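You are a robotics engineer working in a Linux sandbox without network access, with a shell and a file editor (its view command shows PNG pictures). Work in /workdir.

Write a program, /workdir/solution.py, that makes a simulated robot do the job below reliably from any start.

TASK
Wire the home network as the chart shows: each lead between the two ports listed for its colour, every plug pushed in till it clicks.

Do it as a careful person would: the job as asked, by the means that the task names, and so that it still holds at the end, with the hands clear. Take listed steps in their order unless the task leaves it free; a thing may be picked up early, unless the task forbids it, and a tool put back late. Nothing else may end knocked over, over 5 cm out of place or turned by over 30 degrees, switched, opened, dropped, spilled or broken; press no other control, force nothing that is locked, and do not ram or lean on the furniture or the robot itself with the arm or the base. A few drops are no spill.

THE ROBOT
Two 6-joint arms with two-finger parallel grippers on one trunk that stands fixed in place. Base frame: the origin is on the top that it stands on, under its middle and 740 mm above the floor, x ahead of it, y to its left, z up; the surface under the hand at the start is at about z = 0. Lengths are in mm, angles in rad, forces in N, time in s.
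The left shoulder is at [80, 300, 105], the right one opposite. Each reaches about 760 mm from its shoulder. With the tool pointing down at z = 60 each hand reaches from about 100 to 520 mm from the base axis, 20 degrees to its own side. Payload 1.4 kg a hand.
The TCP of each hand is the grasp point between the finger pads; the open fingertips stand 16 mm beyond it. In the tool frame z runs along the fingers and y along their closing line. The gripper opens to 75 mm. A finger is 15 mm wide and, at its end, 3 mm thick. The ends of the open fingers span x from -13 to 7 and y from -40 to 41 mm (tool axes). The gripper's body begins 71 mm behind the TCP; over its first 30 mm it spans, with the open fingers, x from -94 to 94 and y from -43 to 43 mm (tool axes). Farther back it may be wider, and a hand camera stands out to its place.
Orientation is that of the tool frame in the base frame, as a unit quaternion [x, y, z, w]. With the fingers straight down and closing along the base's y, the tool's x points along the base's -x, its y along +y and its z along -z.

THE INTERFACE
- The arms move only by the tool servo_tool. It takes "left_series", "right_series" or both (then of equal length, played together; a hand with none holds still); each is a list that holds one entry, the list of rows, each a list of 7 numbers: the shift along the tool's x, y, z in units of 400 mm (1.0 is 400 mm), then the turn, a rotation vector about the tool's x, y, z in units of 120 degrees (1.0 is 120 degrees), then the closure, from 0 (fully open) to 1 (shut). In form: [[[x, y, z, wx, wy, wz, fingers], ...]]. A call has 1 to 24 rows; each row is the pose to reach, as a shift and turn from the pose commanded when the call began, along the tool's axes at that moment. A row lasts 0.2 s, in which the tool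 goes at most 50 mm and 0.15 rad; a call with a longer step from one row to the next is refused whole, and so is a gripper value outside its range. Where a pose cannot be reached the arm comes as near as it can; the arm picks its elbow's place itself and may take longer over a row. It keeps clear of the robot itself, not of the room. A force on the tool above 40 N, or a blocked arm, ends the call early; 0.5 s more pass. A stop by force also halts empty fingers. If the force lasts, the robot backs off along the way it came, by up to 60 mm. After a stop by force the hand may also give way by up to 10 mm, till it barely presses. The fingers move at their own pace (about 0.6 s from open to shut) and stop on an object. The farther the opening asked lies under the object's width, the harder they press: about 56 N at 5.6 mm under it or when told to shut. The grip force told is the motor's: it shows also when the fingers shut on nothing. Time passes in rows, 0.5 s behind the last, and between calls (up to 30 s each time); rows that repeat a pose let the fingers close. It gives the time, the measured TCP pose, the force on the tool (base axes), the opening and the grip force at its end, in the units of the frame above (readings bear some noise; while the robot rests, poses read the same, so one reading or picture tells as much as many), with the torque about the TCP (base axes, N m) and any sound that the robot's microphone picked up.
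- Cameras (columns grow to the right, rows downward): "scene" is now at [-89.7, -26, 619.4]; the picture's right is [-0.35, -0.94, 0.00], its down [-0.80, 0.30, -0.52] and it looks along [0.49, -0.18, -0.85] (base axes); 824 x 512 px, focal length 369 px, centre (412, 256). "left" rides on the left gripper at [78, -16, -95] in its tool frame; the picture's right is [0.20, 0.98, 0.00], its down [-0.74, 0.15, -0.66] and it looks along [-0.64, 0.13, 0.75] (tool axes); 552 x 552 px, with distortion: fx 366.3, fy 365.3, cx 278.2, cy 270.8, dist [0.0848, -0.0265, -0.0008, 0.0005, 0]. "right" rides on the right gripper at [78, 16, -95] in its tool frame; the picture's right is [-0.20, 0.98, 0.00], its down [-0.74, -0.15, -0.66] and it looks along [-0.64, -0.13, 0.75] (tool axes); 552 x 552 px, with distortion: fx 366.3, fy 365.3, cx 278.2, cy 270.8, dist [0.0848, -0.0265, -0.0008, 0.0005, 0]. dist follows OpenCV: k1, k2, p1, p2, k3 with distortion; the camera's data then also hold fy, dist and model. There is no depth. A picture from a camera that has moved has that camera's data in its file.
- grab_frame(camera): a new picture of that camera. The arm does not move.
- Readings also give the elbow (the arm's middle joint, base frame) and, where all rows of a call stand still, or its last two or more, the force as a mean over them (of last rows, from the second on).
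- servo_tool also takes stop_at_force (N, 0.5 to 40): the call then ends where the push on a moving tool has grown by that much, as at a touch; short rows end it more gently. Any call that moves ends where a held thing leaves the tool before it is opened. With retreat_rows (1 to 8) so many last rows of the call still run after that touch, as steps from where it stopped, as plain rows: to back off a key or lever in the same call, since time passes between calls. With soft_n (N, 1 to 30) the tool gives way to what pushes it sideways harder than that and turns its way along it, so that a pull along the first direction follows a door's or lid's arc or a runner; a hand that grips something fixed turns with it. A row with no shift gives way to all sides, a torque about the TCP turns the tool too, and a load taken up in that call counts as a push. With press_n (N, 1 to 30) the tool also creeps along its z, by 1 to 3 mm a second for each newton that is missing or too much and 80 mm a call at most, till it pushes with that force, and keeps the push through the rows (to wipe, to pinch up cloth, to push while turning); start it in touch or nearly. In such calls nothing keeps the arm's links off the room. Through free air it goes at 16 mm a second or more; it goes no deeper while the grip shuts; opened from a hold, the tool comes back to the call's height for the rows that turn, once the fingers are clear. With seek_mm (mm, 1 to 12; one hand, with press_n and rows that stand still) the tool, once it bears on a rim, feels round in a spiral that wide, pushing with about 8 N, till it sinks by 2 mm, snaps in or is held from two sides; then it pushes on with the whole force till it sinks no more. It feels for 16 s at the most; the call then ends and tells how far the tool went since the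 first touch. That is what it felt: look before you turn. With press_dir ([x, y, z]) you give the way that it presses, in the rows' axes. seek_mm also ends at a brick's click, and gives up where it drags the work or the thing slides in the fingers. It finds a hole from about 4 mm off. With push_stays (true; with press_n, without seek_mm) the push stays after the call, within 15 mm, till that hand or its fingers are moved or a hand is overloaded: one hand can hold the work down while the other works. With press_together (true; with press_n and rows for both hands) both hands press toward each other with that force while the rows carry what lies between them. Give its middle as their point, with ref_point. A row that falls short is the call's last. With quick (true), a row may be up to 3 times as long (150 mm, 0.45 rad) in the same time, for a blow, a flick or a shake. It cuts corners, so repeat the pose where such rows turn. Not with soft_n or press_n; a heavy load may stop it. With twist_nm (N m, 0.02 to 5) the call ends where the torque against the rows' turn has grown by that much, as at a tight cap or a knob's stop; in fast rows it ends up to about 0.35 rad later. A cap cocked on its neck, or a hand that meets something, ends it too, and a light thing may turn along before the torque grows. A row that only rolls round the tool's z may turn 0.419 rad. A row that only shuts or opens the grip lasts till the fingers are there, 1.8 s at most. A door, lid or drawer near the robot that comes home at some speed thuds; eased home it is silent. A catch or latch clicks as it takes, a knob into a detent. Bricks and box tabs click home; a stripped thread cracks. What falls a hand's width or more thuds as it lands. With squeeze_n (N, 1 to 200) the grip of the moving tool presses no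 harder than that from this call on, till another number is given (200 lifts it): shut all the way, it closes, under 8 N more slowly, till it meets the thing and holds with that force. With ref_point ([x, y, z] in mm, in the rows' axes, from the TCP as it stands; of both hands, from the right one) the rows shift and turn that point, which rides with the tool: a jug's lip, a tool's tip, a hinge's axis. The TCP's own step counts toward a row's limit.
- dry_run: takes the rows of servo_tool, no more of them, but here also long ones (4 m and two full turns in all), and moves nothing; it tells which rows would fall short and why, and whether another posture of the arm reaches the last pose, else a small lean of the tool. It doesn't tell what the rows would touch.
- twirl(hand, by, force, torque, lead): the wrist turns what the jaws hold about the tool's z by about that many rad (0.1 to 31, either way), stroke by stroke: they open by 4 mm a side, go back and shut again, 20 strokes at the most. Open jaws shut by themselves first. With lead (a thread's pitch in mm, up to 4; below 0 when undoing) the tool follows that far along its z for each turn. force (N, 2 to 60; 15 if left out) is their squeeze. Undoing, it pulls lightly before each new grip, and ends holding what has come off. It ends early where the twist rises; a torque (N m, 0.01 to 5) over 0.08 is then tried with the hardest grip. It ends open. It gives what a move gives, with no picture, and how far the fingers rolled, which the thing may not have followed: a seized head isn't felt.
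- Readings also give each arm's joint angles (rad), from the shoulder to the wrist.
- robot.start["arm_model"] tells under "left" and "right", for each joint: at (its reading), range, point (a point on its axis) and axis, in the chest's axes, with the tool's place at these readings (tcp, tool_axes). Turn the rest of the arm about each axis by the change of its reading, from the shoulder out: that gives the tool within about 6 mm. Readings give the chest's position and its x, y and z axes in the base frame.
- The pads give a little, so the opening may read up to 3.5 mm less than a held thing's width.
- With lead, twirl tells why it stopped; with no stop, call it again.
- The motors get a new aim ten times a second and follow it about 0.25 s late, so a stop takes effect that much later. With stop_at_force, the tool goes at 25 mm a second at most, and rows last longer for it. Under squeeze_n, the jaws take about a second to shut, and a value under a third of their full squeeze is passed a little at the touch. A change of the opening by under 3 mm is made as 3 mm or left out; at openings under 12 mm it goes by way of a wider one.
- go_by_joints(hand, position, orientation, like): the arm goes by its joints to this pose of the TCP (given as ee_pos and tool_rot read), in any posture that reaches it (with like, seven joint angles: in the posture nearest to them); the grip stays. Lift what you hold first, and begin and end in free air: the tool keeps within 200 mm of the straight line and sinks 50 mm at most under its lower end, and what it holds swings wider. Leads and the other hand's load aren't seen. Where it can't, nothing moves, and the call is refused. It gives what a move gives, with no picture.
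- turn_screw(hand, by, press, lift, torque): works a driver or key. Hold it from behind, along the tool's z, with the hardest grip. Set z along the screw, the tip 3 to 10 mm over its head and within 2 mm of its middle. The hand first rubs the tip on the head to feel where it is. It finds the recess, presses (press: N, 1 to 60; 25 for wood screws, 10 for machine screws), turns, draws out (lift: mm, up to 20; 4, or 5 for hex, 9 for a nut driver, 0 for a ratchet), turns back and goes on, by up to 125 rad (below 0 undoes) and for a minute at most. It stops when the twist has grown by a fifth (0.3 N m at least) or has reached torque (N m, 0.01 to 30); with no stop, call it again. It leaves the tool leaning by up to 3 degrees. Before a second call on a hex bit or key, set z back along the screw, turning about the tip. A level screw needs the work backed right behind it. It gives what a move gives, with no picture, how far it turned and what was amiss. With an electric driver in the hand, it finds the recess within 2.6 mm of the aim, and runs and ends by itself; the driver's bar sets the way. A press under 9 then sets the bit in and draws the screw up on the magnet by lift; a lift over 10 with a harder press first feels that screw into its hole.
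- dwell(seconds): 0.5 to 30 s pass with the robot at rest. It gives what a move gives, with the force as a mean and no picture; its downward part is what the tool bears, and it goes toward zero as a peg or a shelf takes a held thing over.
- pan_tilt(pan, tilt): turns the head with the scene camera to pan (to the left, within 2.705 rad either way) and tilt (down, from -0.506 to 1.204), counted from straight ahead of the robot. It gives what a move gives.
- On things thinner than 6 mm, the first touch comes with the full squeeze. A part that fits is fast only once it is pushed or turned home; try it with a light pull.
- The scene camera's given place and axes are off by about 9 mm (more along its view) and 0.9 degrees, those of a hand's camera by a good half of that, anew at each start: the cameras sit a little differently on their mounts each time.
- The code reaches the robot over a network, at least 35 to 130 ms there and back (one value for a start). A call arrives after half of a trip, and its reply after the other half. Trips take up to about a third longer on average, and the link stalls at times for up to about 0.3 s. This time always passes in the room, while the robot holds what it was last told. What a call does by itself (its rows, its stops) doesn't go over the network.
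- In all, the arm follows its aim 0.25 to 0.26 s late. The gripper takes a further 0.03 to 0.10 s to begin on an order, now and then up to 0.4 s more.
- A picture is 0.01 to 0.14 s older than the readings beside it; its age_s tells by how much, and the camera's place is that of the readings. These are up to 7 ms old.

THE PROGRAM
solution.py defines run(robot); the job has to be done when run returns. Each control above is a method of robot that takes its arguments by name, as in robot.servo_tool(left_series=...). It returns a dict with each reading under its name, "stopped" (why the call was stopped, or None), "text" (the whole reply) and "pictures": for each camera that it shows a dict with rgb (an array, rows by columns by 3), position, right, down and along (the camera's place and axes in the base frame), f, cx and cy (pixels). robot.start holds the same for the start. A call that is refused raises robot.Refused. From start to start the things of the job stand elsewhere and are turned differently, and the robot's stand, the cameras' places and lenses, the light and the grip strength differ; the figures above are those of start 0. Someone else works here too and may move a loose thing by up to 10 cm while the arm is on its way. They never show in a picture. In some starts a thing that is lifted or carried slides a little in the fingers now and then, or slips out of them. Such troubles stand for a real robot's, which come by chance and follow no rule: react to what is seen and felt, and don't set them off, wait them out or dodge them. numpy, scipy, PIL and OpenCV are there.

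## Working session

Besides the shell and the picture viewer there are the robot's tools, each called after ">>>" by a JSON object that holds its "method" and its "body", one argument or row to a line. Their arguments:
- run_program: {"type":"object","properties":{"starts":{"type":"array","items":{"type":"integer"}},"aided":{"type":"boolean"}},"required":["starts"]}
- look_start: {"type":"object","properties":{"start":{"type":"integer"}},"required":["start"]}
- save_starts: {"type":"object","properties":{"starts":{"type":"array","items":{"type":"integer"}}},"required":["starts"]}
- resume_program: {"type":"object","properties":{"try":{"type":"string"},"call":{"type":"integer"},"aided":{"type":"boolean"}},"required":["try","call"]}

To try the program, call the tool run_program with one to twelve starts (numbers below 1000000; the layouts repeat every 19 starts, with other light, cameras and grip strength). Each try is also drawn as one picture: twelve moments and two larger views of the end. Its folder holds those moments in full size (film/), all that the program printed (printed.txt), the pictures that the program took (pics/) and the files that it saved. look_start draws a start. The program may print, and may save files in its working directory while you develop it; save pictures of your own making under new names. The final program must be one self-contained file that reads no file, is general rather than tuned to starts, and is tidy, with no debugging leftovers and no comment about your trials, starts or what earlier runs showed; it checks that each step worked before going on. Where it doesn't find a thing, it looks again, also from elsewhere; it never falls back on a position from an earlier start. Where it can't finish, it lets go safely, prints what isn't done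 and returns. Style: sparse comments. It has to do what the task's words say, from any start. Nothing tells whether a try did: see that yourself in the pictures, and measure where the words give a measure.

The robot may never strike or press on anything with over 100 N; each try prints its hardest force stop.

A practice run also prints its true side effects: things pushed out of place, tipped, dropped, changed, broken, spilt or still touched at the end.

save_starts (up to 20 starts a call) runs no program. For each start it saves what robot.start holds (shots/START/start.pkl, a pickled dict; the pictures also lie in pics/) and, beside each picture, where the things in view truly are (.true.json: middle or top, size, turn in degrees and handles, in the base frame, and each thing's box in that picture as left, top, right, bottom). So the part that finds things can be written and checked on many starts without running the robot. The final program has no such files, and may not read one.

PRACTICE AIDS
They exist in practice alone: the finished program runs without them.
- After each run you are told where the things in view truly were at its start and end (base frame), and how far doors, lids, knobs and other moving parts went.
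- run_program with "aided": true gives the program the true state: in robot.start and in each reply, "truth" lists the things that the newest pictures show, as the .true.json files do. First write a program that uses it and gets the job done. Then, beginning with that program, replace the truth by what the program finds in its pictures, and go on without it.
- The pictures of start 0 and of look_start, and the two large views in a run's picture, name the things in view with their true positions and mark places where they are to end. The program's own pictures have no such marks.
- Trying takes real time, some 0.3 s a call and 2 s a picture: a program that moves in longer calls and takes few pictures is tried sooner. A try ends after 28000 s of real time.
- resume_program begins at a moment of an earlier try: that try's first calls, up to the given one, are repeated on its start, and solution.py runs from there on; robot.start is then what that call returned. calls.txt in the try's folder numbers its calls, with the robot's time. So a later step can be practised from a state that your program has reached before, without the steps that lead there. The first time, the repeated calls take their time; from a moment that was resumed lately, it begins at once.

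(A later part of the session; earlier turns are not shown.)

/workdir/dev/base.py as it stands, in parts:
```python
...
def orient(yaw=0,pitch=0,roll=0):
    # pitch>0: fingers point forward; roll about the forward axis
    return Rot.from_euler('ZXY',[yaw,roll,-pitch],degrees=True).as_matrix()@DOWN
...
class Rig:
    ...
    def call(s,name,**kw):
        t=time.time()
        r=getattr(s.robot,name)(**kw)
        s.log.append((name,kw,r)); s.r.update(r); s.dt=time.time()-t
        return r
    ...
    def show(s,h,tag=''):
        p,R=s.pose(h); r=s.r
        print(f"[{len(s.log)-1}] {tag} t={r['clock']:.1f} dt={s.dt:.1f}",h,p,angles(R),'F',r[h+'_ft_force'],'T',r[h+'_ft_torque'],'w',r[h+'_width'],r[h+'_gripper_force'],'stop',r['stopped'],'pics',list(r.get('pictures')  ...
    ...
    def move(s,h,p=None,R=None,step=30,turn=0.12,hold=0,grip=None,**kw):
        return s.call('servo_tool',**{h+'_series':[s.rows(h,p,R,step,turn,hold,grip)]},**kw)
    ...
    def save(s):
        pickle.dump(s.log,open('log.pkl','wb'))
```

```bash
cd /workdir; ls -R runs/003_start0; cat runs/003_start0/printed.txt | head -60; cat runs/003_start0/calls.txt
```

```text
runs/003_start0:
calls.txt
film
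film.png
log.pkl
pics
printed.txt
solution.py

runs/003_start0/film:
00_0s.png
01_0s.png
02_5s.png
03_5s.png
04_5s.png
05_11s.png
06_11s.png
07_16s.png
08_16s.png
09_16s.png
10_18s.png
11_18s.png

runs/003_start0/pics:
000_left.json
000_left.png
000_right.json
000_right.png
000_scene.json
000_scene.png
002_left.json
002_left.png
/workdir/runs/003_start0 ['.link', 'solution.py', 'printed.txt', 'pics'] solution.py
['Refused', 'start']
clock: 1.2
left_ee_pos: [327.0, 250.7, 110.3]
left_tool_rot: [0.008, 1.0, -0.005, -0.014]
left_ft_force: [4.1, 0.1, 1.7]
left_ft_torque: [-0.06, 0.04, -0.05]
left_width: 74.9
left_gripper_force: 0.1
left_joint angles: [0.152, 0.188, 0.0, 1.682, 1.297, 1.557, 0.138]
left_elbow: [129.1, 289.0, 364.3]
right_ee_pos: [397.4, -293.8, 121.4]
right_tool_rot: [0.001, 1.0, 0.006, -0.012]
right_ft_force: [0.0, -1.0, -0.6]
right_ft_torque: [0.02, 0.01, -0.03]
right_width: 74.9
right_gripper_force: 0.1
right_joint angles: [0.01, 0.454, 0.0, 1.285, 1.428, 1.559, 0.012]
right_elbow: [196.0, -299.0, 342.1]
left joints allow a turn about the tool's z of: [2.269, -1.92]
chest position: [0.0, 0.0, 105.1]
chest axes: [[1.0, 0.0, 0.0], [0.0, 1.0, 0.0], [0.0, 0.0, 1.0]]
head pan, tilt: [-0.354, 1.021]
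dict_keys(['stopped', 'text', 'clock', 'left_ee_pos', 'left_tool_rot', 'left_ft_force', 'left_ft_torque', 'left_width', 'left_gripper_force', 'left_joint angles', 'left_elbow', 'right_ee_pos', 'right_tool_rot', 'right_ft_force', 'right_ft_torque', 'right_width', 'right_gripper_force', 'right_joint angles', 'right_elbow', "left joints allow a turn about the tool's z of", 'chest position', 'chest axes', 'head pan, tilt', 'truth', 'pictures'])
[1]  t=1.2 dt=0.6 left [327.  250.7 110.3] [-0.91 -1.6  -0.59] F [4.1, 0.1, 1.7] T [-0.06, 0.04, -0.05] w 74.9 0.1 stop None pics []
taken 0.5548617839813232
[3]  t=2.1 dt=0.4 left [332.5 249.9 108.3] [ 0.69  0.23 -0.23] F [5.6, 0.2, 2.0] T [-0.07, 0.05, -0.03] w 74.9 0.0 stop None pics []
[4]  t=2.9 dt=0.4 left [332.7 249.3 108.7] [ 0.57  0.46 -0.  ] F [4.9, 0.0, 1.1] T [-0.07, 0.0, -0.02] w 74.9 0.2 stop None pics []
[5]  t=4.4 dt=0.8 left [426.5 202.7  72.4] [-0.74 18.75  0.47] F [-4.3, 2.1, -1.9] T [0.0, 0.07, -0.04] w 74.9 0.0 stop None pics []
[6]  t=5.2 dt=0.4 left [443.3 198.7  72. ] [-0.2  20.98  0.15] F [-5.6, 1.0, -1.1] T [-0.03, 0.07, -0.05] w 74.9 0.1 stop None pics []
[7]  t=6.6 dt=0.9 left [449.3  96.6  73.8] [-0.65 22.15 -0.92] F [-5.7, 3.2, -0.7] T [-0.03, -0.1, -0.09] w 74.9 0.0 stop None pics []
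[8]  t=8.0 dt=0.7 left [445.3  -2.3  70.3] [ 0.22 20.15 -0.74] F [-6.2, 5.0, -2.7] T [-0.03, 0.0, -0.05] w 74.9 0.0 stop None pics []
[9]  t=11.0 dt=1.5 left [300.7 299.3 155.3] [ 2.17 -0.29  2.64] F [3.7, -0.1, 2.3] T [0.04, -0.05, 0.01] w 74.9 0.0 stop None pics []
[10]  t=12.4 dt=0.9 right [ 430.8 -297.6   62.6] [-0.14 16.44  0.6 ] F [5.9, 1.2, -0.3] T [0.05, 0.1, -0.02] w 74.9 0.1 stop None pics []
[11]  t=13.8 dt=0.7 right [ 440.  -203.1   71.8] [ 1.44 21.67 -0.39] F [-3.4, -0.7, -0.7] T [-0.01, 0.08, 0.08] w 74.9 0.0 stop None pics []
[12]  t=15.2 dt=0.7 right [450.  -99.4  77.1] [ 0.05 22.73  0.81] F [-5.0, -3.7, -1.1] T [0.07, -0.03, 0.04] w 74.9 0.1 stop None pics []
clock: 16.5
left_ee_pos: [298.2, 299.4, 155.8]
left_tool_rot: [-0.01, 1.0, 0.021, -0.008]
left_ft_force: [4.0, -0.5, 1.5]
left_ft_torque: [0.07, -0.03, 0.05]
left_width: 74.9
left_gripper_force: 0.1
left_joint angles: [0.023, 0.059, 0.0, 1.646, 1.454, 1.611, 0.044]
left_elbow: [96.1, 298.9, 368.8]
right_ee_pos: [448.5, -100.5, 77.0]
right_tool_rot: [0.007, 0.982, 0.003, 0.191]
right_ft_force: [-5.6, -3.3, -2.1]
right_ft_torque: [0.05, -0.04, 0.03]
right_width: 74.9
right_gripper_force: 0.1
right_joint angles: [0.496, 0.476, 0.0, 1.422, 0.899, 1.749, 0.478]
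right_elbow: [184.2, -233.0, 339.9]
chest position: [0.0, 0.0, 105.1]
chest axes: [[1.0, 0.0, 0.0], [0.0, 1.0, 0.0], [0.0, 0.0, 1.0]]
head pan, tilt: [0.0, 0.799] 0.6788077354431152
clock: 18.1
left_ee_pos: [298.2, 299.4, 155.8]
left_tool_rot: [-0.01, 1.0, 0.021, -0.008]
left_ft_force: [3.9, -1.3, 2.3]
1 1.2 s servo_tool
2 1.3 s grab_frame
3 2.1 s servo_tool
4 2.9 s servo_tool
5 4.4 s servo_tool
6 5.2 s servo_tool
7 6.6 s servo_tool
8 8.0 s servo_tool
9 11.0 s servo_tool
10 12.4 s servo_tool
11 13.8 s servo_tool
12 15.2 s servo_tool
13 16.5 s pan_tilt
14 18.1 s dwell
```

```bash
cd /workdir; cat >> dev/base.py <<'E'

class Kin:
    IDX=[0,1,3,4,5,6]
    def __init__(s,start,h):
        m=start['arm_model'][h]; c=np.array(start['chest position'])
        s.at=np.array(m['at'])[s.IDX]; s.pt=np.array(m['point'])[s.IDX]+c
        ax=np.array(m['axis'])[s.IDX]; s.ax=ax/np.linalg.norm(ax,axis=1)[:,None]
        s.rng=np.array(m['range'])[s.IDX]
        s.tcp=np.array(m['tcp'])+c; s.R=Rot.from_matrix(np.array(m['tool_axes']).T).as_matrix()
    def fk(s,q):
        R=np.eye(3); t=np.zeros(3); A=[];P=[]
        for i in range(6):
            A.append(R@s.ax[i]); P.append(R@s.pt[i]+t)
            Ri=Rot.from_rotvec(s.ax[i]*(q[i]-s.at[i])).as_matrix()
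            t=t+R@(s.pt[i]-Ri@s.pt[i]); R=R@Ri
        p=R@s.tcp+t; A=np.array(A); P=np.array(P)
        J=np.vstack([np.cross(A,p-P).T,A.T])
        return p,R@s.R,J
    def ik(s,p,R,q0=None):
        q=np.array(s.at if q0 is None else q0,float)
        W=np.array([1,1,1,200,200,200.])
        for i in range(60):
            p0,R0,J=s.fk(q)
            e=np.r_[p-p0,Rot.from_matrix(R@R0.T).as_rotvec()]*W
            if np.linalg.norm(e)<1e-3:break
            Jw=J*W[:,None]
            dq=np.linalg.solve(Jw.T@Jw+np.eye(6)*10,Jw.T@e)
            q=np.clip(q+dq*min(1,0.4/np.abs(dq).max()),s.rng[:,0],s.rng[:,1])
        return q,np.linalg.norm(e)
E
cat > dev/an1.py <<'E'
import sys; sys.path.insert(0,'dev')
from base import *
np.set_printoptions(precision=3)
L=pickle.load(open(sys.argv[1],'rb'))
st=L[0][2]
for h in ['left','right']:
    K=Kin(st,h); sg=1 if h=='left' else -1
    cp=np.array(st[h+'_ee_pos']); cR=Rot.from_quat(st[h+'_tool_rot']).as_matrix()
    for name,kw,r in L:
        if h+'_ee_pos' not in r: continue
        if name=='servo_tool':
            if h+'_series' not in kw: continue
            row=np.array(kw[h+'_series'][0][-1])
            cp=cp+cR@row[:3]*400; cR=cR@Rot.from_rotvec(row[3:6]*2*np.pi/3).as_matrix()
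        q=np.array(r[h+'_joint angles'])[K.IDX]
        p,R,J=K.fk(q)
        pm=np.array(r[h+'_ee_pos']); Rm=Rot.from_quat(r[h+'_tool_rot']).as_matrix()
        qc,_=K.ik(cp,cR,q)
        tau=J[:3].T@np.array(r[h+'_ft_force'])/1000+J[3:].T@np.array(r[h+'_ft_torque'])
        print(h,name,'fkerr',(p-pm).round(1),'q-qc',q-qc,'tau',tau.round(2))
E
python3 dev/an1.py runs/003_start0/log.pkl
```

```text
left start fkerr [0.  0.4 0.3] q-qc [-0.001 -0.001  0.001 -0.001  0.    -0.001] tau [-0.07 -0.06 -0.09 -0.04  0.01 -0.01]
left servo_tool fkerr [ 0.1 -0.1  0.3] q-qc [-0.006  0.012 -0.012  0.025 -0.014 -0.02 ] tau [-0.18 -0.37 -1.34 -0.85  0.04 -0.06]
left servo_tool fkerr [-0.2  0.2 -0. ] q-qc [-0.01   0.019 -0.012  0.016 -0.017 -0.014] tau [-0.3  -0.46 -1.79 -1.2   0.08 -0.04]
left servo_tool fkerr [-0.1 -0.1 -0. ] q-qc [-0.009  0.02  -0.01   0.003 -0.016 -0.004] tau [-0.23 -0.28 -1.48 -1.13  0.05 -0.02]
left servo_tool fkerr [-0.1 -0.1  0.7] q-qc [-0.006 -0.016  0.018  0.03  -0.02  -0.006] tau [-0.31  0.9   1.95  1.27  0.11 -0.13]
left servo_tool fkerr [ 0.3 -0.1  0.2] q-qc [-0.001 -0.016  0.017  0.016 -0.011 -0.007] tau [ 0.23  0.66  1.98  1.47 -0.15 -0.08]
left servo_tool fkerr [ 0.1  0.  -0. ] q-qc [-0.    -0.022  0.019 -0.023 -0.015 -0.016] tau [ 0.    0.4   1.84  1.5   0.02 -0.21]
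left servo_tool fkerr [-0.1  0.1 -0. ] q-qc [-0.002 -0.019  0.011 -0.03  -0.018 -0.016] tau [-0.    1.53  2.54  2.   -0.04 -0.26]
left servo_tool fkerr [-0.2 -0.   0.2] q-qc [ 0.004  0.016 -0.017 -0.012  0.014  0.024] tau [ 0.01 -0.37 -1.31 -0.83  0.05  0.02]
left pan_tilt fkerr [ 0.1 -0.1  0.2] q-qc [ 0.004  0.016 -0.017 -0.003  0.009  0.007] tau [ 0.07 -0.15 -1.19 -0.92  0.01  0.08]
left dwell fkerr [ 0.1 -0.1  0.2] q-qc [ 0.004  0.016 -0.017 -0.003  0.009  0.007] tau [ 0.24 -0.35 -1.35 -0.88 -0.16  0.13]
right start fkerr [-0.1 -0.4 -0. ] q-qc [-0.001  0.001 -0.001  0.002  0.    -0.001] tau [-0.06 -0.06 -0.13 -0.09  0.03 -0.02]
right servo_tool fkerr [-0.4  0.1 -0.3] q-qc [ 0.003  0.028 -0.013  0.051 -0.009  0.006] tau [ 0.41 -0.05 -1.56 -1.33 -0.24  0.09]
right servo_tool fkerr [-0.2 -0.1 -0. ] q-qc [-0.002 -0.004  0.02   0.012 -0.021 -0.02 ] tau [ 0.14  0.46  1.28  0.94 -0.07 -0.1 ]
right servo_tool fkerr [0.1 0.  0.5] q-qc [-0.002 -0.028  0.035 -0.033 -0.017 -0.025] tau [-0.4   0.57  1.89  1.47  0.1  -0.17]
right pan_tilt fkerr [0.4 0.  0.6] q-qc [-0.002 -0.021  0.022 -0.012 -0.012 -0.013] tau [-0.14  1.    2.27  1.6   0.01 -0.16]
right dwell fkerr [0.4 0.  0.6] q-qc [-0.002 -0.021  0.022 -0.012 -0.012 -0.013] tau [-0.61  1.23  2.4   1.58  0.19 -0.2 ]
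```

```bash
cd /workdir; cat > solution.py <<'E'
import sys,os
sys.path.insert(0,'/workdir/dev')
from base import *
def run(robot):
    g=Rig(robot)
    def look(h,p,R,grip=None):
        g.move(h,p,R,hold=3,grip=grip); g.show(h); g.call('grab_frame',camera=h)
    look('left',[380,240,100],orient(0,0))
    for y in [240,170,100,30,-40]:
        look('left',[430,y,50],orient(0,20))
        look('left',[380,y-30,80],orient(-15,15))
    look('left',[430,100,50],orient(0,20),grip=0.82)
    look('left',[450,100,36],orient(0,20),grip=0.82)
    look('left',[450,100,36],orient(0,0),grip=0.82)
    look('left',[450,100,36],orient(0,30),grip=0.82)
    look('left',[300,300,150],orient(0,0),grip=0)
    look('right',[380,-300,100],orient(0,0))
    for y in [-370,-300,-230,-160,-90,-20]:
        look('right',[450,y,50],orient(0,20))
        look('right',[400,y-30,80],orient(15,15))
    look('right',[200,-300,150],orient(90,0))
    g.call('pan_tilt',pan=0,tilt=0.8)
    g.call('grab_frame',camera='scene')
    g.save()
E
```

```text
(no output)
```

>>> {"method": "run_program", "body": {
  "starts": [0],
  "aided": true
}}

```text
start 0: the program ran to its end; ended at 62 s after 62 calls; force stops 0; side effects: none; picture: runs/004_start0/film.png
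truly, at the start (base frame, mm): red patch lead middle [334.0, 148.0, 3.0]; red plug middle [429.0, 173.0, 6.0], turned -87.0 degrees; red plug middle [431.0, 133.0, 6.0], turned -87.0 degrees; yellow patch lead middle [327.0, 272.0, 3.0]; yellow plug middle [419.0, 305.0, 6.0], turned -83.0 degrees; yellow plug middle [424.0, 265.0, 6.0], turned -83.0 degrees; green patch lead middle [349.0, -147.0, 3.0]; green plug middle [441.0, -82.0, 6.0], turned -65.0 degrees; green plug middle [458.0, -118.0, 6.0], turned -65.0 degrees; orange patch lead middle [284.0, 70.0, 3.0]; orange plug middle [396.0, 84.0, 6.0], turned -93.0 degrees; orange plug middle [394.0, 44.0, 6.0], turned -93.0 degrees; blue patch lead middle [275.0, 3.0, 3.0]; blue plug middle [388.0, 8.0, 6.0], turned -98.0 degrees; blue plug middle [383.0, -32.0, 6.0], turned -98.0 degrees; pink patch lead middle [210.0, -282.0, 3.0]
truly, at the end (base frame, mm): red patch lead middle [334.0, 149.0, 3.0]; red plug middle [429.0, 173.0, 6.0], turned -87.0 degrees; red plug middle [429.0, 146.0, 6.0], turned -79.0 degrees; yellow patch lead middle [327.0, 272.0, 3.0]; yellow plug middle [419.0, 305.0, 6.0], turned -83.0 degrees; yellow plug middle [424.0, 265.0, 6.0], turned -83.0 degrees; green patch lead middle [349.0, -147.0, 3.0]; green plug middle [441.0, -82.0, 6.0], turned -65.0 degrees; green plug middle [458.0, -118.0, 6.0], turned -65.0 degrees; orange patch lead middle [284.0, 70.0, 3.0]; orange plug middle [396.0, 84.0, 6.0], turned -93.0 degrees; orange plug middle [394.0, 44.0, 6.0], turned -93.0 degrees; blue patch lead middle [275.0, 3.0, 3.0]; blue plug middle [388.0, 8.0, 6.0], turned -98.0 degrees; blue plug middle [383.0, -32.0, 6.0], turned -98.0 degrees; pink patch lead middle [210.0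, -282.0, 3.0]
stop None pics []
[25]  t=24.6 dt=0.7 left [442.1 101.9  36.8] [-0.37 19.45  0.53] F [-2.8, 0.4, -1.7] T [0.06, 0.01, 0.05] w 13.6 0.0 stop None pics []
[27]  t=26.4 dt=1.0 left [459.1  95.1  49.5] [ 0.2   2.98 -1.27] F [-6.7, 3.2, -1.4] T [0.04, -0.07, 0.06] w 13.6 0.0 stop None pics []
[29]  t=28.5 dt=1.1 left [447.1 102.8  23. ] [-0.58 26.96  0.02] F [6.7, -2.8, 0.2] T [0.02, 0.1, -0.09] w 13.6 0.1 stop None pics []
[31]  t=31.8 dt=1.9 left [295.5 298.6 146.9] [0.46 0.69 0.34] F [-0.8, -0.7, -2.1] T [0.05, -0.08, 0.03] w 74.9 0.1 stop None pics []
[33]  t=33.3 dt=0.7 right [ 380.4 -295.6   96.1] [-0.23 -1.15  0.57] F [4.8, 0.4, 1.8] T [0.05, 0.04, -0.04] w 74.9 0.0 stop None pics []
[35]  t=35.4 dt=1.0 right [ 450.5 -375.6   52.1] [-0.42 20.04 -1.09] F [4.9, -1.6, 0.7] T [-0.01, 0.07, -0.08] w 74.9 0.0 stop None pics []
[37]  t=37.2 dt=0.9 right [ 404.2 -400.9   78.9] [15.15 15.84 -0.37] F [5.2, -1.0, 0.1] T [-0.06, -0.06, -0.04] w 74.9 0.0 stop None pics []
[39]  t=39.3 dt=1.0 right [ 444.7 -297.8   61.1] [ 1.11 20.63  0.96] F [0.8, 0.1, 1.3] T [-0.01, 0.09, 0.07] w 74.9 0.0 stop None pics []
[41]  t=41.2 dt=0.9 right [ 404.  -329.5   72.2] [13.91 14.6  -0.86] F [4.7, 0.8, 0.3] T [-0.03, -0.02, -0.04] w 74.9 0.1 stop None pics []
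[43]  t=43.3 dt=1.0 right [ 438.7 -230.5   54.3] [ 1.1  19.24  0.98] F [-7.0, -1.8, -1.7] T [0.01, 0.08, 0.07] w 74.9 0.1 stop None pics []
[45]  t=45.1 dt=0.9 right [ 410.3 -257.5   77.2] [14.  15.5 -1.1] F [2.0, 0.6, 0.6] T [-0.04, -0.06, -0.06] w 74.9 0.1 stop None pics []
[47]  t=47.2 dt=1.0 right [ 439.9 -162.5   54.3] [ 0.85 19.35  0.9 ] F [-4.8, -3.3, 0.0] T [0.03, 0.04, 0.07] w 74.9 0.0 stop None pics []
[49]  t=49.1 dt=0.9 right [ 408.3 -185.8   75.5] [14.26 15.53 -0.9 ] F [4.0, 2.8, 1.1] T [-0.02, -0.08, -0.08] w 74.9 0.1 stop None pics []
[51]  t=51.2 dt=1.0 right [443.1 -93.7  55.1] [ 0.76 19.35  1.03] F [-6.1, -3.0, -1.4] T [0.05, -0.01, 0.11] w 74.9 0.1 stop None pics []
[53]  t=53.1 dt=1.0 right [ 407.1 -115.4   74.8] [13.89 15.86 -1.01] F [3.5, 2.9, 1.3] T [-0.06, -0.05, -0.06] w 74.9 0.1 stop None pics []
[55]  t=55.1 dt=1.1 right [442.3 -22.6  57.8] [ 1.23 19.46  1.07] F [-5.2, -4.7, -1.7] T [0.07, -0.01, 0.04] w 74.9 0.1 stop None pics []
[57]  t=57.0 dt=0.9 right [406.4 -46.9  72.2] [13.51 14.67 -1.17] F [4.8, 3.4, 0.7] T [-0.03, -0.06, -0.07] w 74.9 0.0 stop None pics []
[59]  t=60.1 dt=1.6 right [ 205.5 -298.4  152.7] [87.89  0.75 -1.2 ] F [0.4, 1.6, 2.6] T [0.01, -0.05, 0.0] w 74.9 0.0 stop None pics []
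```

```bash
cd /workdir; cat > dev/mont.py <<'E'
import cv2,numpy as np,sys,glob
def mont(files,out,cols=4,scale=1,rot=True):
    ims=[]
    for f in files:
        im=cv2.imread(f)
        if 'scene' not in f and rot: im=im[::-1,::-1].copy()
        if 'scene' in f: im=cv2.copyMakeBorder(cv2.resize(im,(552,343),interpolation=cv2.INTER_AREA),0,209,0,0,0)
        if scale!=1: im=cv2.resize(im,None,fx=scale,fy=scale,interpolation=cv2.INTER_AREA if scale<1 else cv2.INTER_CUBIC)
        cv2.putText(im,f.split('/')[-1][:-4],(5,20),0,0.6,(0,255,255),2)
        ims.append(im)
    while len(ims)%cols: ims.append(np.zeros_like(ims[0]))
    cv2.imwrite(out,np.vstack([np.hstack(ims[i:i+cols]) for i in range(0,len(ims),cols)]))
if __name__=='__main__':
    d=glob.glob(f'/workdir/runs/{sys.argv[1]}*')[0]; cols=int(sys.argv[2]); sc=float(sys.argv[3])
    files=[]
    for a in sys.argv[4:]:
        if '-' in a:
            lo,hi=map(int,a.split('-'))
            for k in range(lo,hi+1): files+=sorted(glob.glob(f'{d}/pics/{k:03d}_*.png'))
        else: files+=sorted(glob.glob(f'{d}/pics/{int(a):03d}_*.png'))
    mont(files,'/workdir/v/m.png',cols,sc)
E
ls runs/004_start0/pics | grep png | tr '\n' ' '; python3 dev/mont.py 004 3 1 4 8 16 26 28 30 36 40 48
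```

```text
000_left.png 000_right.png 000_scene.png 002_left.png 004_left.png 007_left.png 009_left.png 011_left.png 014_left.png 016_left.png 018_left.png 021_left.png 023_left.png 025_left.png 028_left.png 030_left.png 032_left.png 035_left.png 037_left.png 039_right.png 042_right.png 044_right.png 046_right.png 049_right.png 051_right.png 053_right.png 056_right.png 058_right.png 060_right.png 063_right.png 065_right.png 067_right.png 070_right.png 072_scene.png 
```

View /workdir/v/m.png

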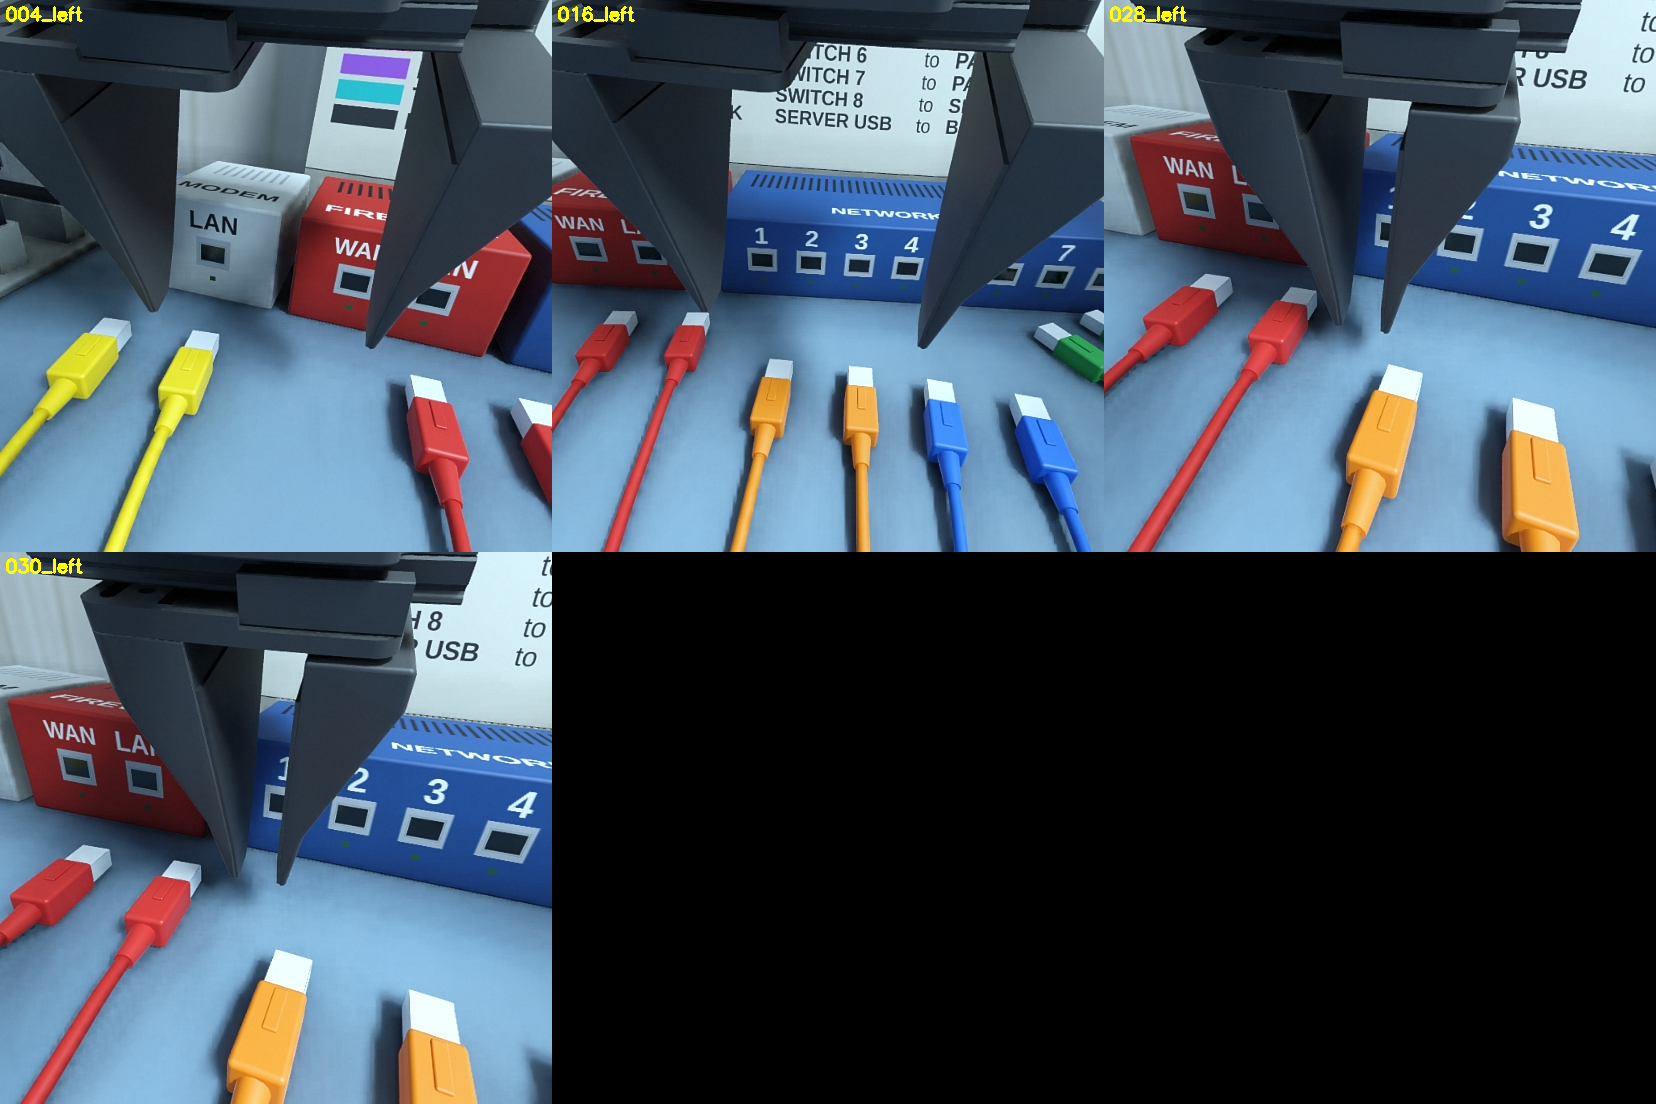

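```bash
cd /workdir; cat > dev/view.py <<'E'
import cv2,numpy as np,sys,glob,pickle
_c={}
def log(run):
    if run not in _c: _c[run]=pickle.load(open(glob.glob(f'/workdir/runs/{run}*')[0]+'/log.pkl','rb'))
    return _c[run]
def pic(run,k,cam=None):
    P=log(run)[k][2]['pictures']
    return P[cam] if cam else list(P.values())[0]
def img(run,k,cam=None):
    im=pic(run,k,cam)['rgb'][:,:,::-1]
    return np.ascontiguousarray(im[::-1,::-1] if im.shape[0]==552 else im)
def crop(im,x,y,w,h,s):
    return cv2.resize(im[y:y+h,x:x+w],None,fx=s,fy=s,interpolation=cv2.INTER_CUBIC)
def tile(ims,cols,out='/workdir/v/m.png',labels=None):
    H=max(i.shape[0] for i in ims);W=max(i.shape[1] for i in ims)
    ims=[cv2.copyMakeBorder(i,0,H-i.shape[0],0,W-i.shape[1],0) for i in ims]
    if labels:
        for i,l in zip(ims,labels): cv2.putText(i,str(l),(5,20),0,0.6,(0,255,255),2)
    while len(ims)%cols: ims.append(np.zeros_like(ims[0]))
    cv2.imwrite(out,np.vstack([np.hstack(ims[i:i+cols]) for i in range(0,len(ims),cols)]))
if __name__=='__main__':
    run=sys.argv[1];cols=int(sys.argv[2]);sc=float(sys.argv[3]);ks=[]
    for a in sys.argv[4:]:
        if '-' in a: lo,hi=map(int,a.split('-')); ks+=[k for k in range(lo,min(hi+1,len(log(run)))) if log(run)[k][2].get('pictures')]
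        else: ks.append(int(a))
    ims=[img(run,k) for k in ks]
    ims=[cv2.resize(i,None,fx=sc*552/i.shape[1],fy=sc*552/i.shape[1],interpolation=cv2.INTER_AREA) for i in ims]
    tile(ims,cols,labels=ks)
E
cd dev; python3 view.py 004 3 1 28 30 36 40 44 48; cp ../v/m.png ../v/m2.png; python3 -c "
from view import *
a=img('004',26); b=img('004',30)
tile([crop(a,310,200,240,170,3.3),crop(a,210,380,290,170,2.75)],2)
"
```

```text
(no output)
```

View /workdir/v/m2.png

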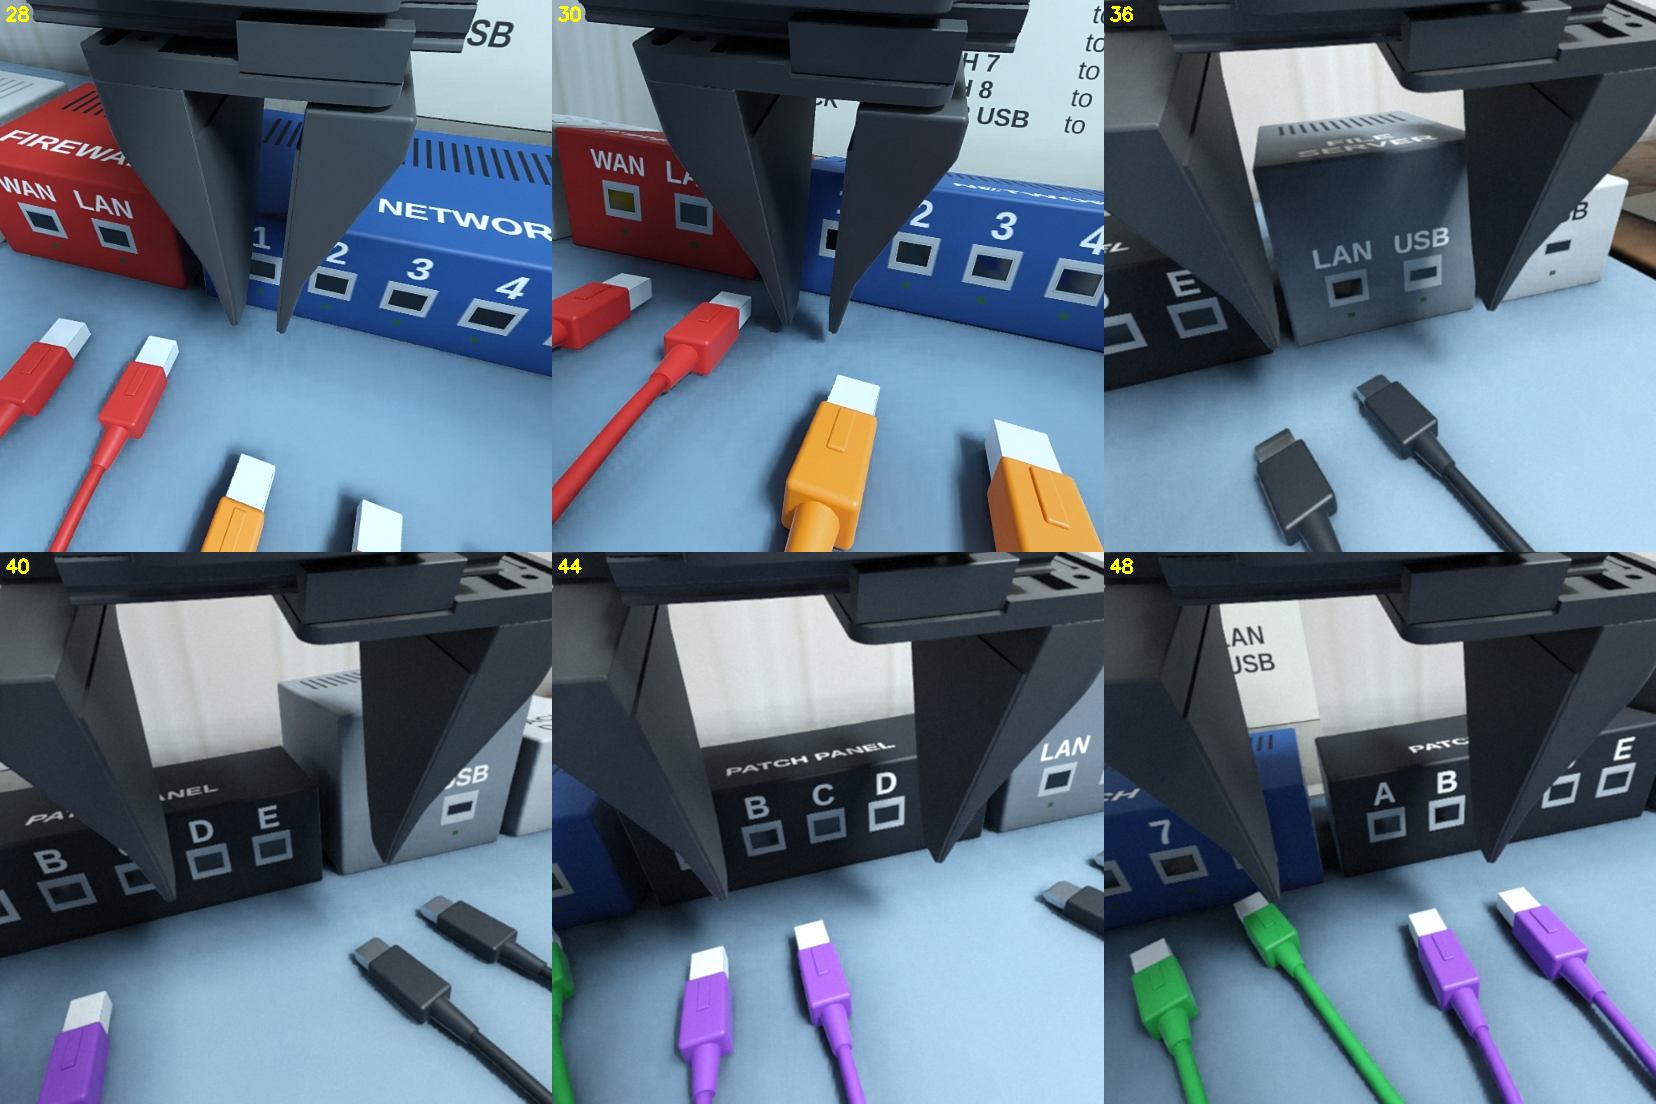

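View /workdir/v/m.png

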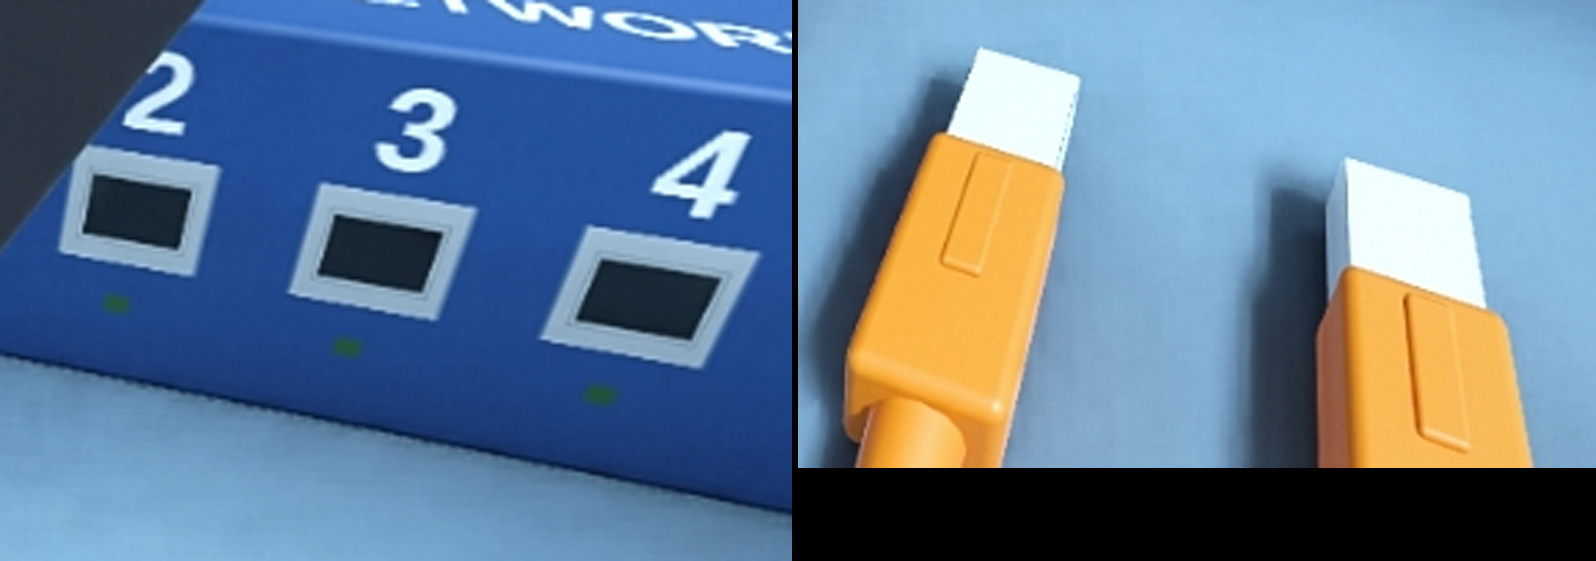

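```bash
cd /workdir/dev; cat > cam.py <<'E'
import numpy as np, cv2
from scipy.spatial.transform import Rotation as Rot
class Cam:
    def __init__(s,pic):
        s.rgb=pic['rgb']; s.fx=pic['f']; s.fy=pic.get('fy',pic['f']); s.cx=pic['cx']; s.cy=pic['cy']
        s.dist=np.array(pic.get('dist',np.zeros(5)),float)
        s.R=Rot.from_matrix(np.array([pic['right'],pic['down'],pic['along']]).T).as_matrix(); s.p=np.array(pic['position'],float)
        s.h,s.w=s.rgb.shape[:2]
        if 'dist' in pic:
            s.rgb=np.ascontiguousarray(s.rgb[::-1,::-1]); s.cx=s.w-1-s.cx; s.cy=s.h-1-s.cy
            s.R=s.R*[-1,-1,1]; s.dist=s.dist*[1,1,-1,-1,1]
    def pix(s,X):
        x=X[...,0]/X[...,2]; y=X[...,1]/X[...,2]; k1,k2,p1,p2,k3=s.dist
        r2=x*x+y*y; q=np.minimum(r2,1.6); d=1+q*(k1+q*(k2+q*k3))
        return np.stack([s.fx*(x*d+2*p1*x*y+p2*(r2+2*x*x))+s.cx,s.fy*(y*d+p1*(r2+2*y*y)+2*p2*x*y)+s.cy],-1)
    def project(s,P,R=None,p=None):
        R=s.R if R is None else R; p=s.p if p is None else p
        return s.pix((np.asarray(P,float)-p)@R)
    def rays(s,uv):
        uv=np.asarray(uv,float).reshape(-1,1,2)
        n=cv2.undistortPoints(uv,np.array([[s.fx,0,s.cx],[0,s.fy,s.cy],[0,0,1]]),s.dist).reshape(-1,2)
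        return np.c_[n,np.ones(len(n))]@s.R.T
    def ground(s,uv,z=0):
        d=s.rays(uv); return s.p+d*((z-s.p[2])/d[:,2])[:,None]
    def warp(s,P):
        uv=s.project(P).astype(np.float32)
        return cv2.remap(s.rgb,uv[...,0],uv[...,1],cv2.INTER_LINEAR)
E
python3 - <<'E'
from view import *
from cam import *
c=Cam(pic('004',62))
x,y=np.meshgrid(np.arange(650,150,-.6),np.arange(450,-500,-.6),indexing='ij')
im=c.warp(np.stack([x,y,0*x],-1))[:,:,::-1].copy()
for X in range(200,650,50):
    v=int((650-X)/.6); cv2.line(im,(0,v),(15,v),(0,0,255)); cv2.putText(im,str(X),(15,v),0,.4,(0,0,255))
for Y in range(-450,450,50):
    u=int((450-Y)/.6); cv2.line(im,(u,0),(u,15),(0,0,255)); cv2.putText(im,str(Y),(u,25),0,.4,(0,0,255))
cv2.imwrite('../v/m.png',im)
E
```

```text
(no output)
```

View /workdir/v/m.png

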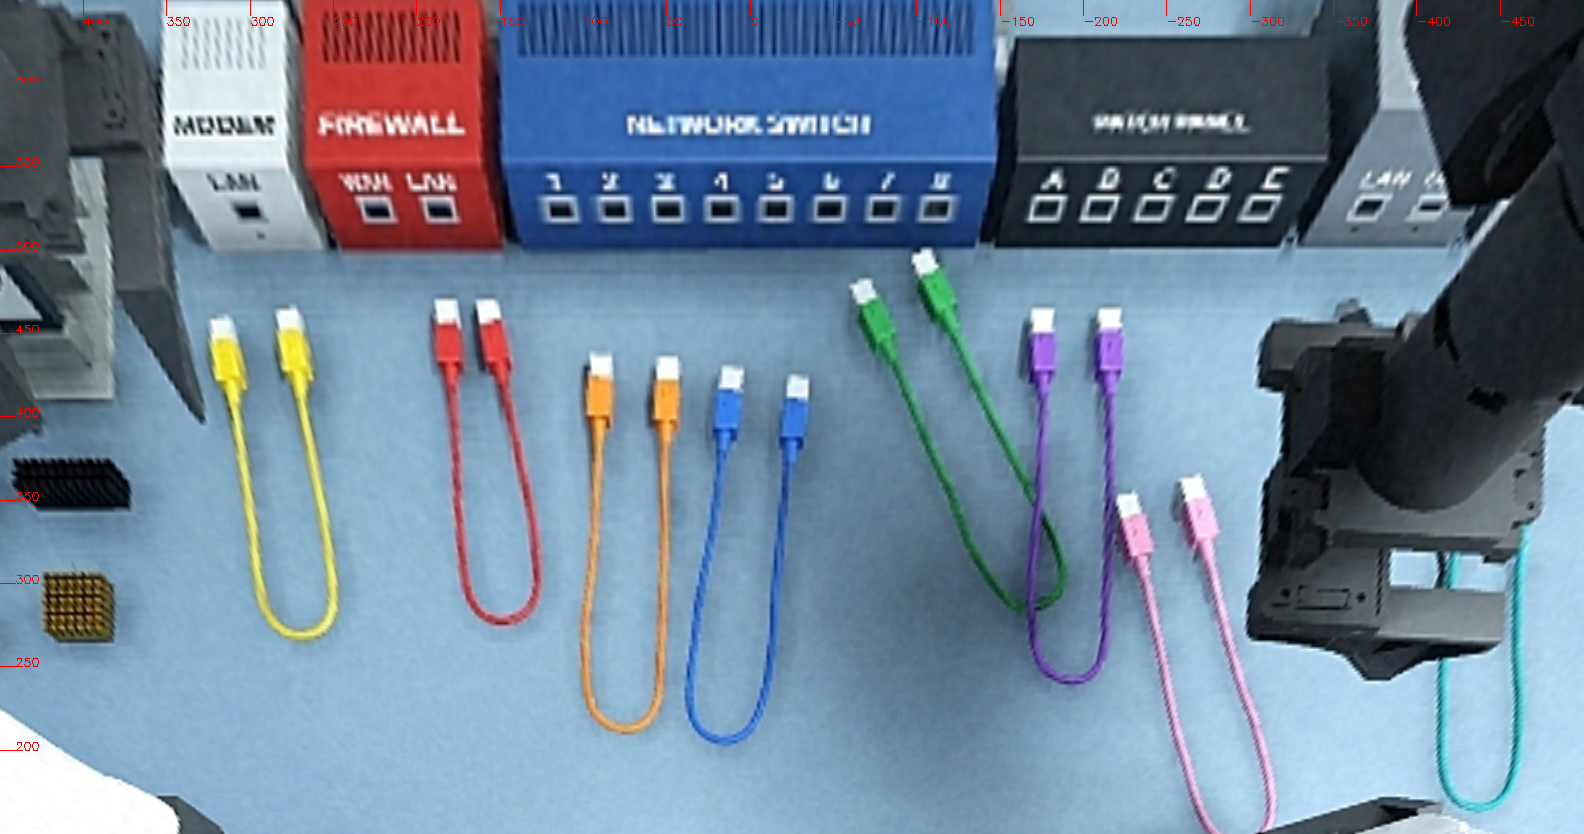

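```bash
cd /workdir/dev; cat > rect.py <<'E'
from view import *
from cam import *
ims=[];lab=[]
for k in [2,4,6,8,10,12,14,16,18,20,22,34,36,38,40,42,44,46,48,50,52,54,56,58]:
    c=Cam(pic('004',k))
    z,y=np.meshgrid(np.arange(75,-20,-.6),c.p[1]+np.arange(160,-160,-.6),indexing='ij')
    im=c.warp(np.stack([487+0*y,y,z],-1))[:,:,::-1].copy()
    for Y in range(-500,450,50):
        u=int((y[0,0]-Y)/.6); cv2.line(im,(u,145),(u,158),(0,0,255)); cv2.putText(im,str(Y),(u,155),0,.4,(0,0,255))
    cv2.line(im,(0,125),(533,125),(0,0,255))
    ims.append(im);lab.append(k)
tile(ims,3,labels=lab)
E
python3 rect.py
```

```text
(no output)
```

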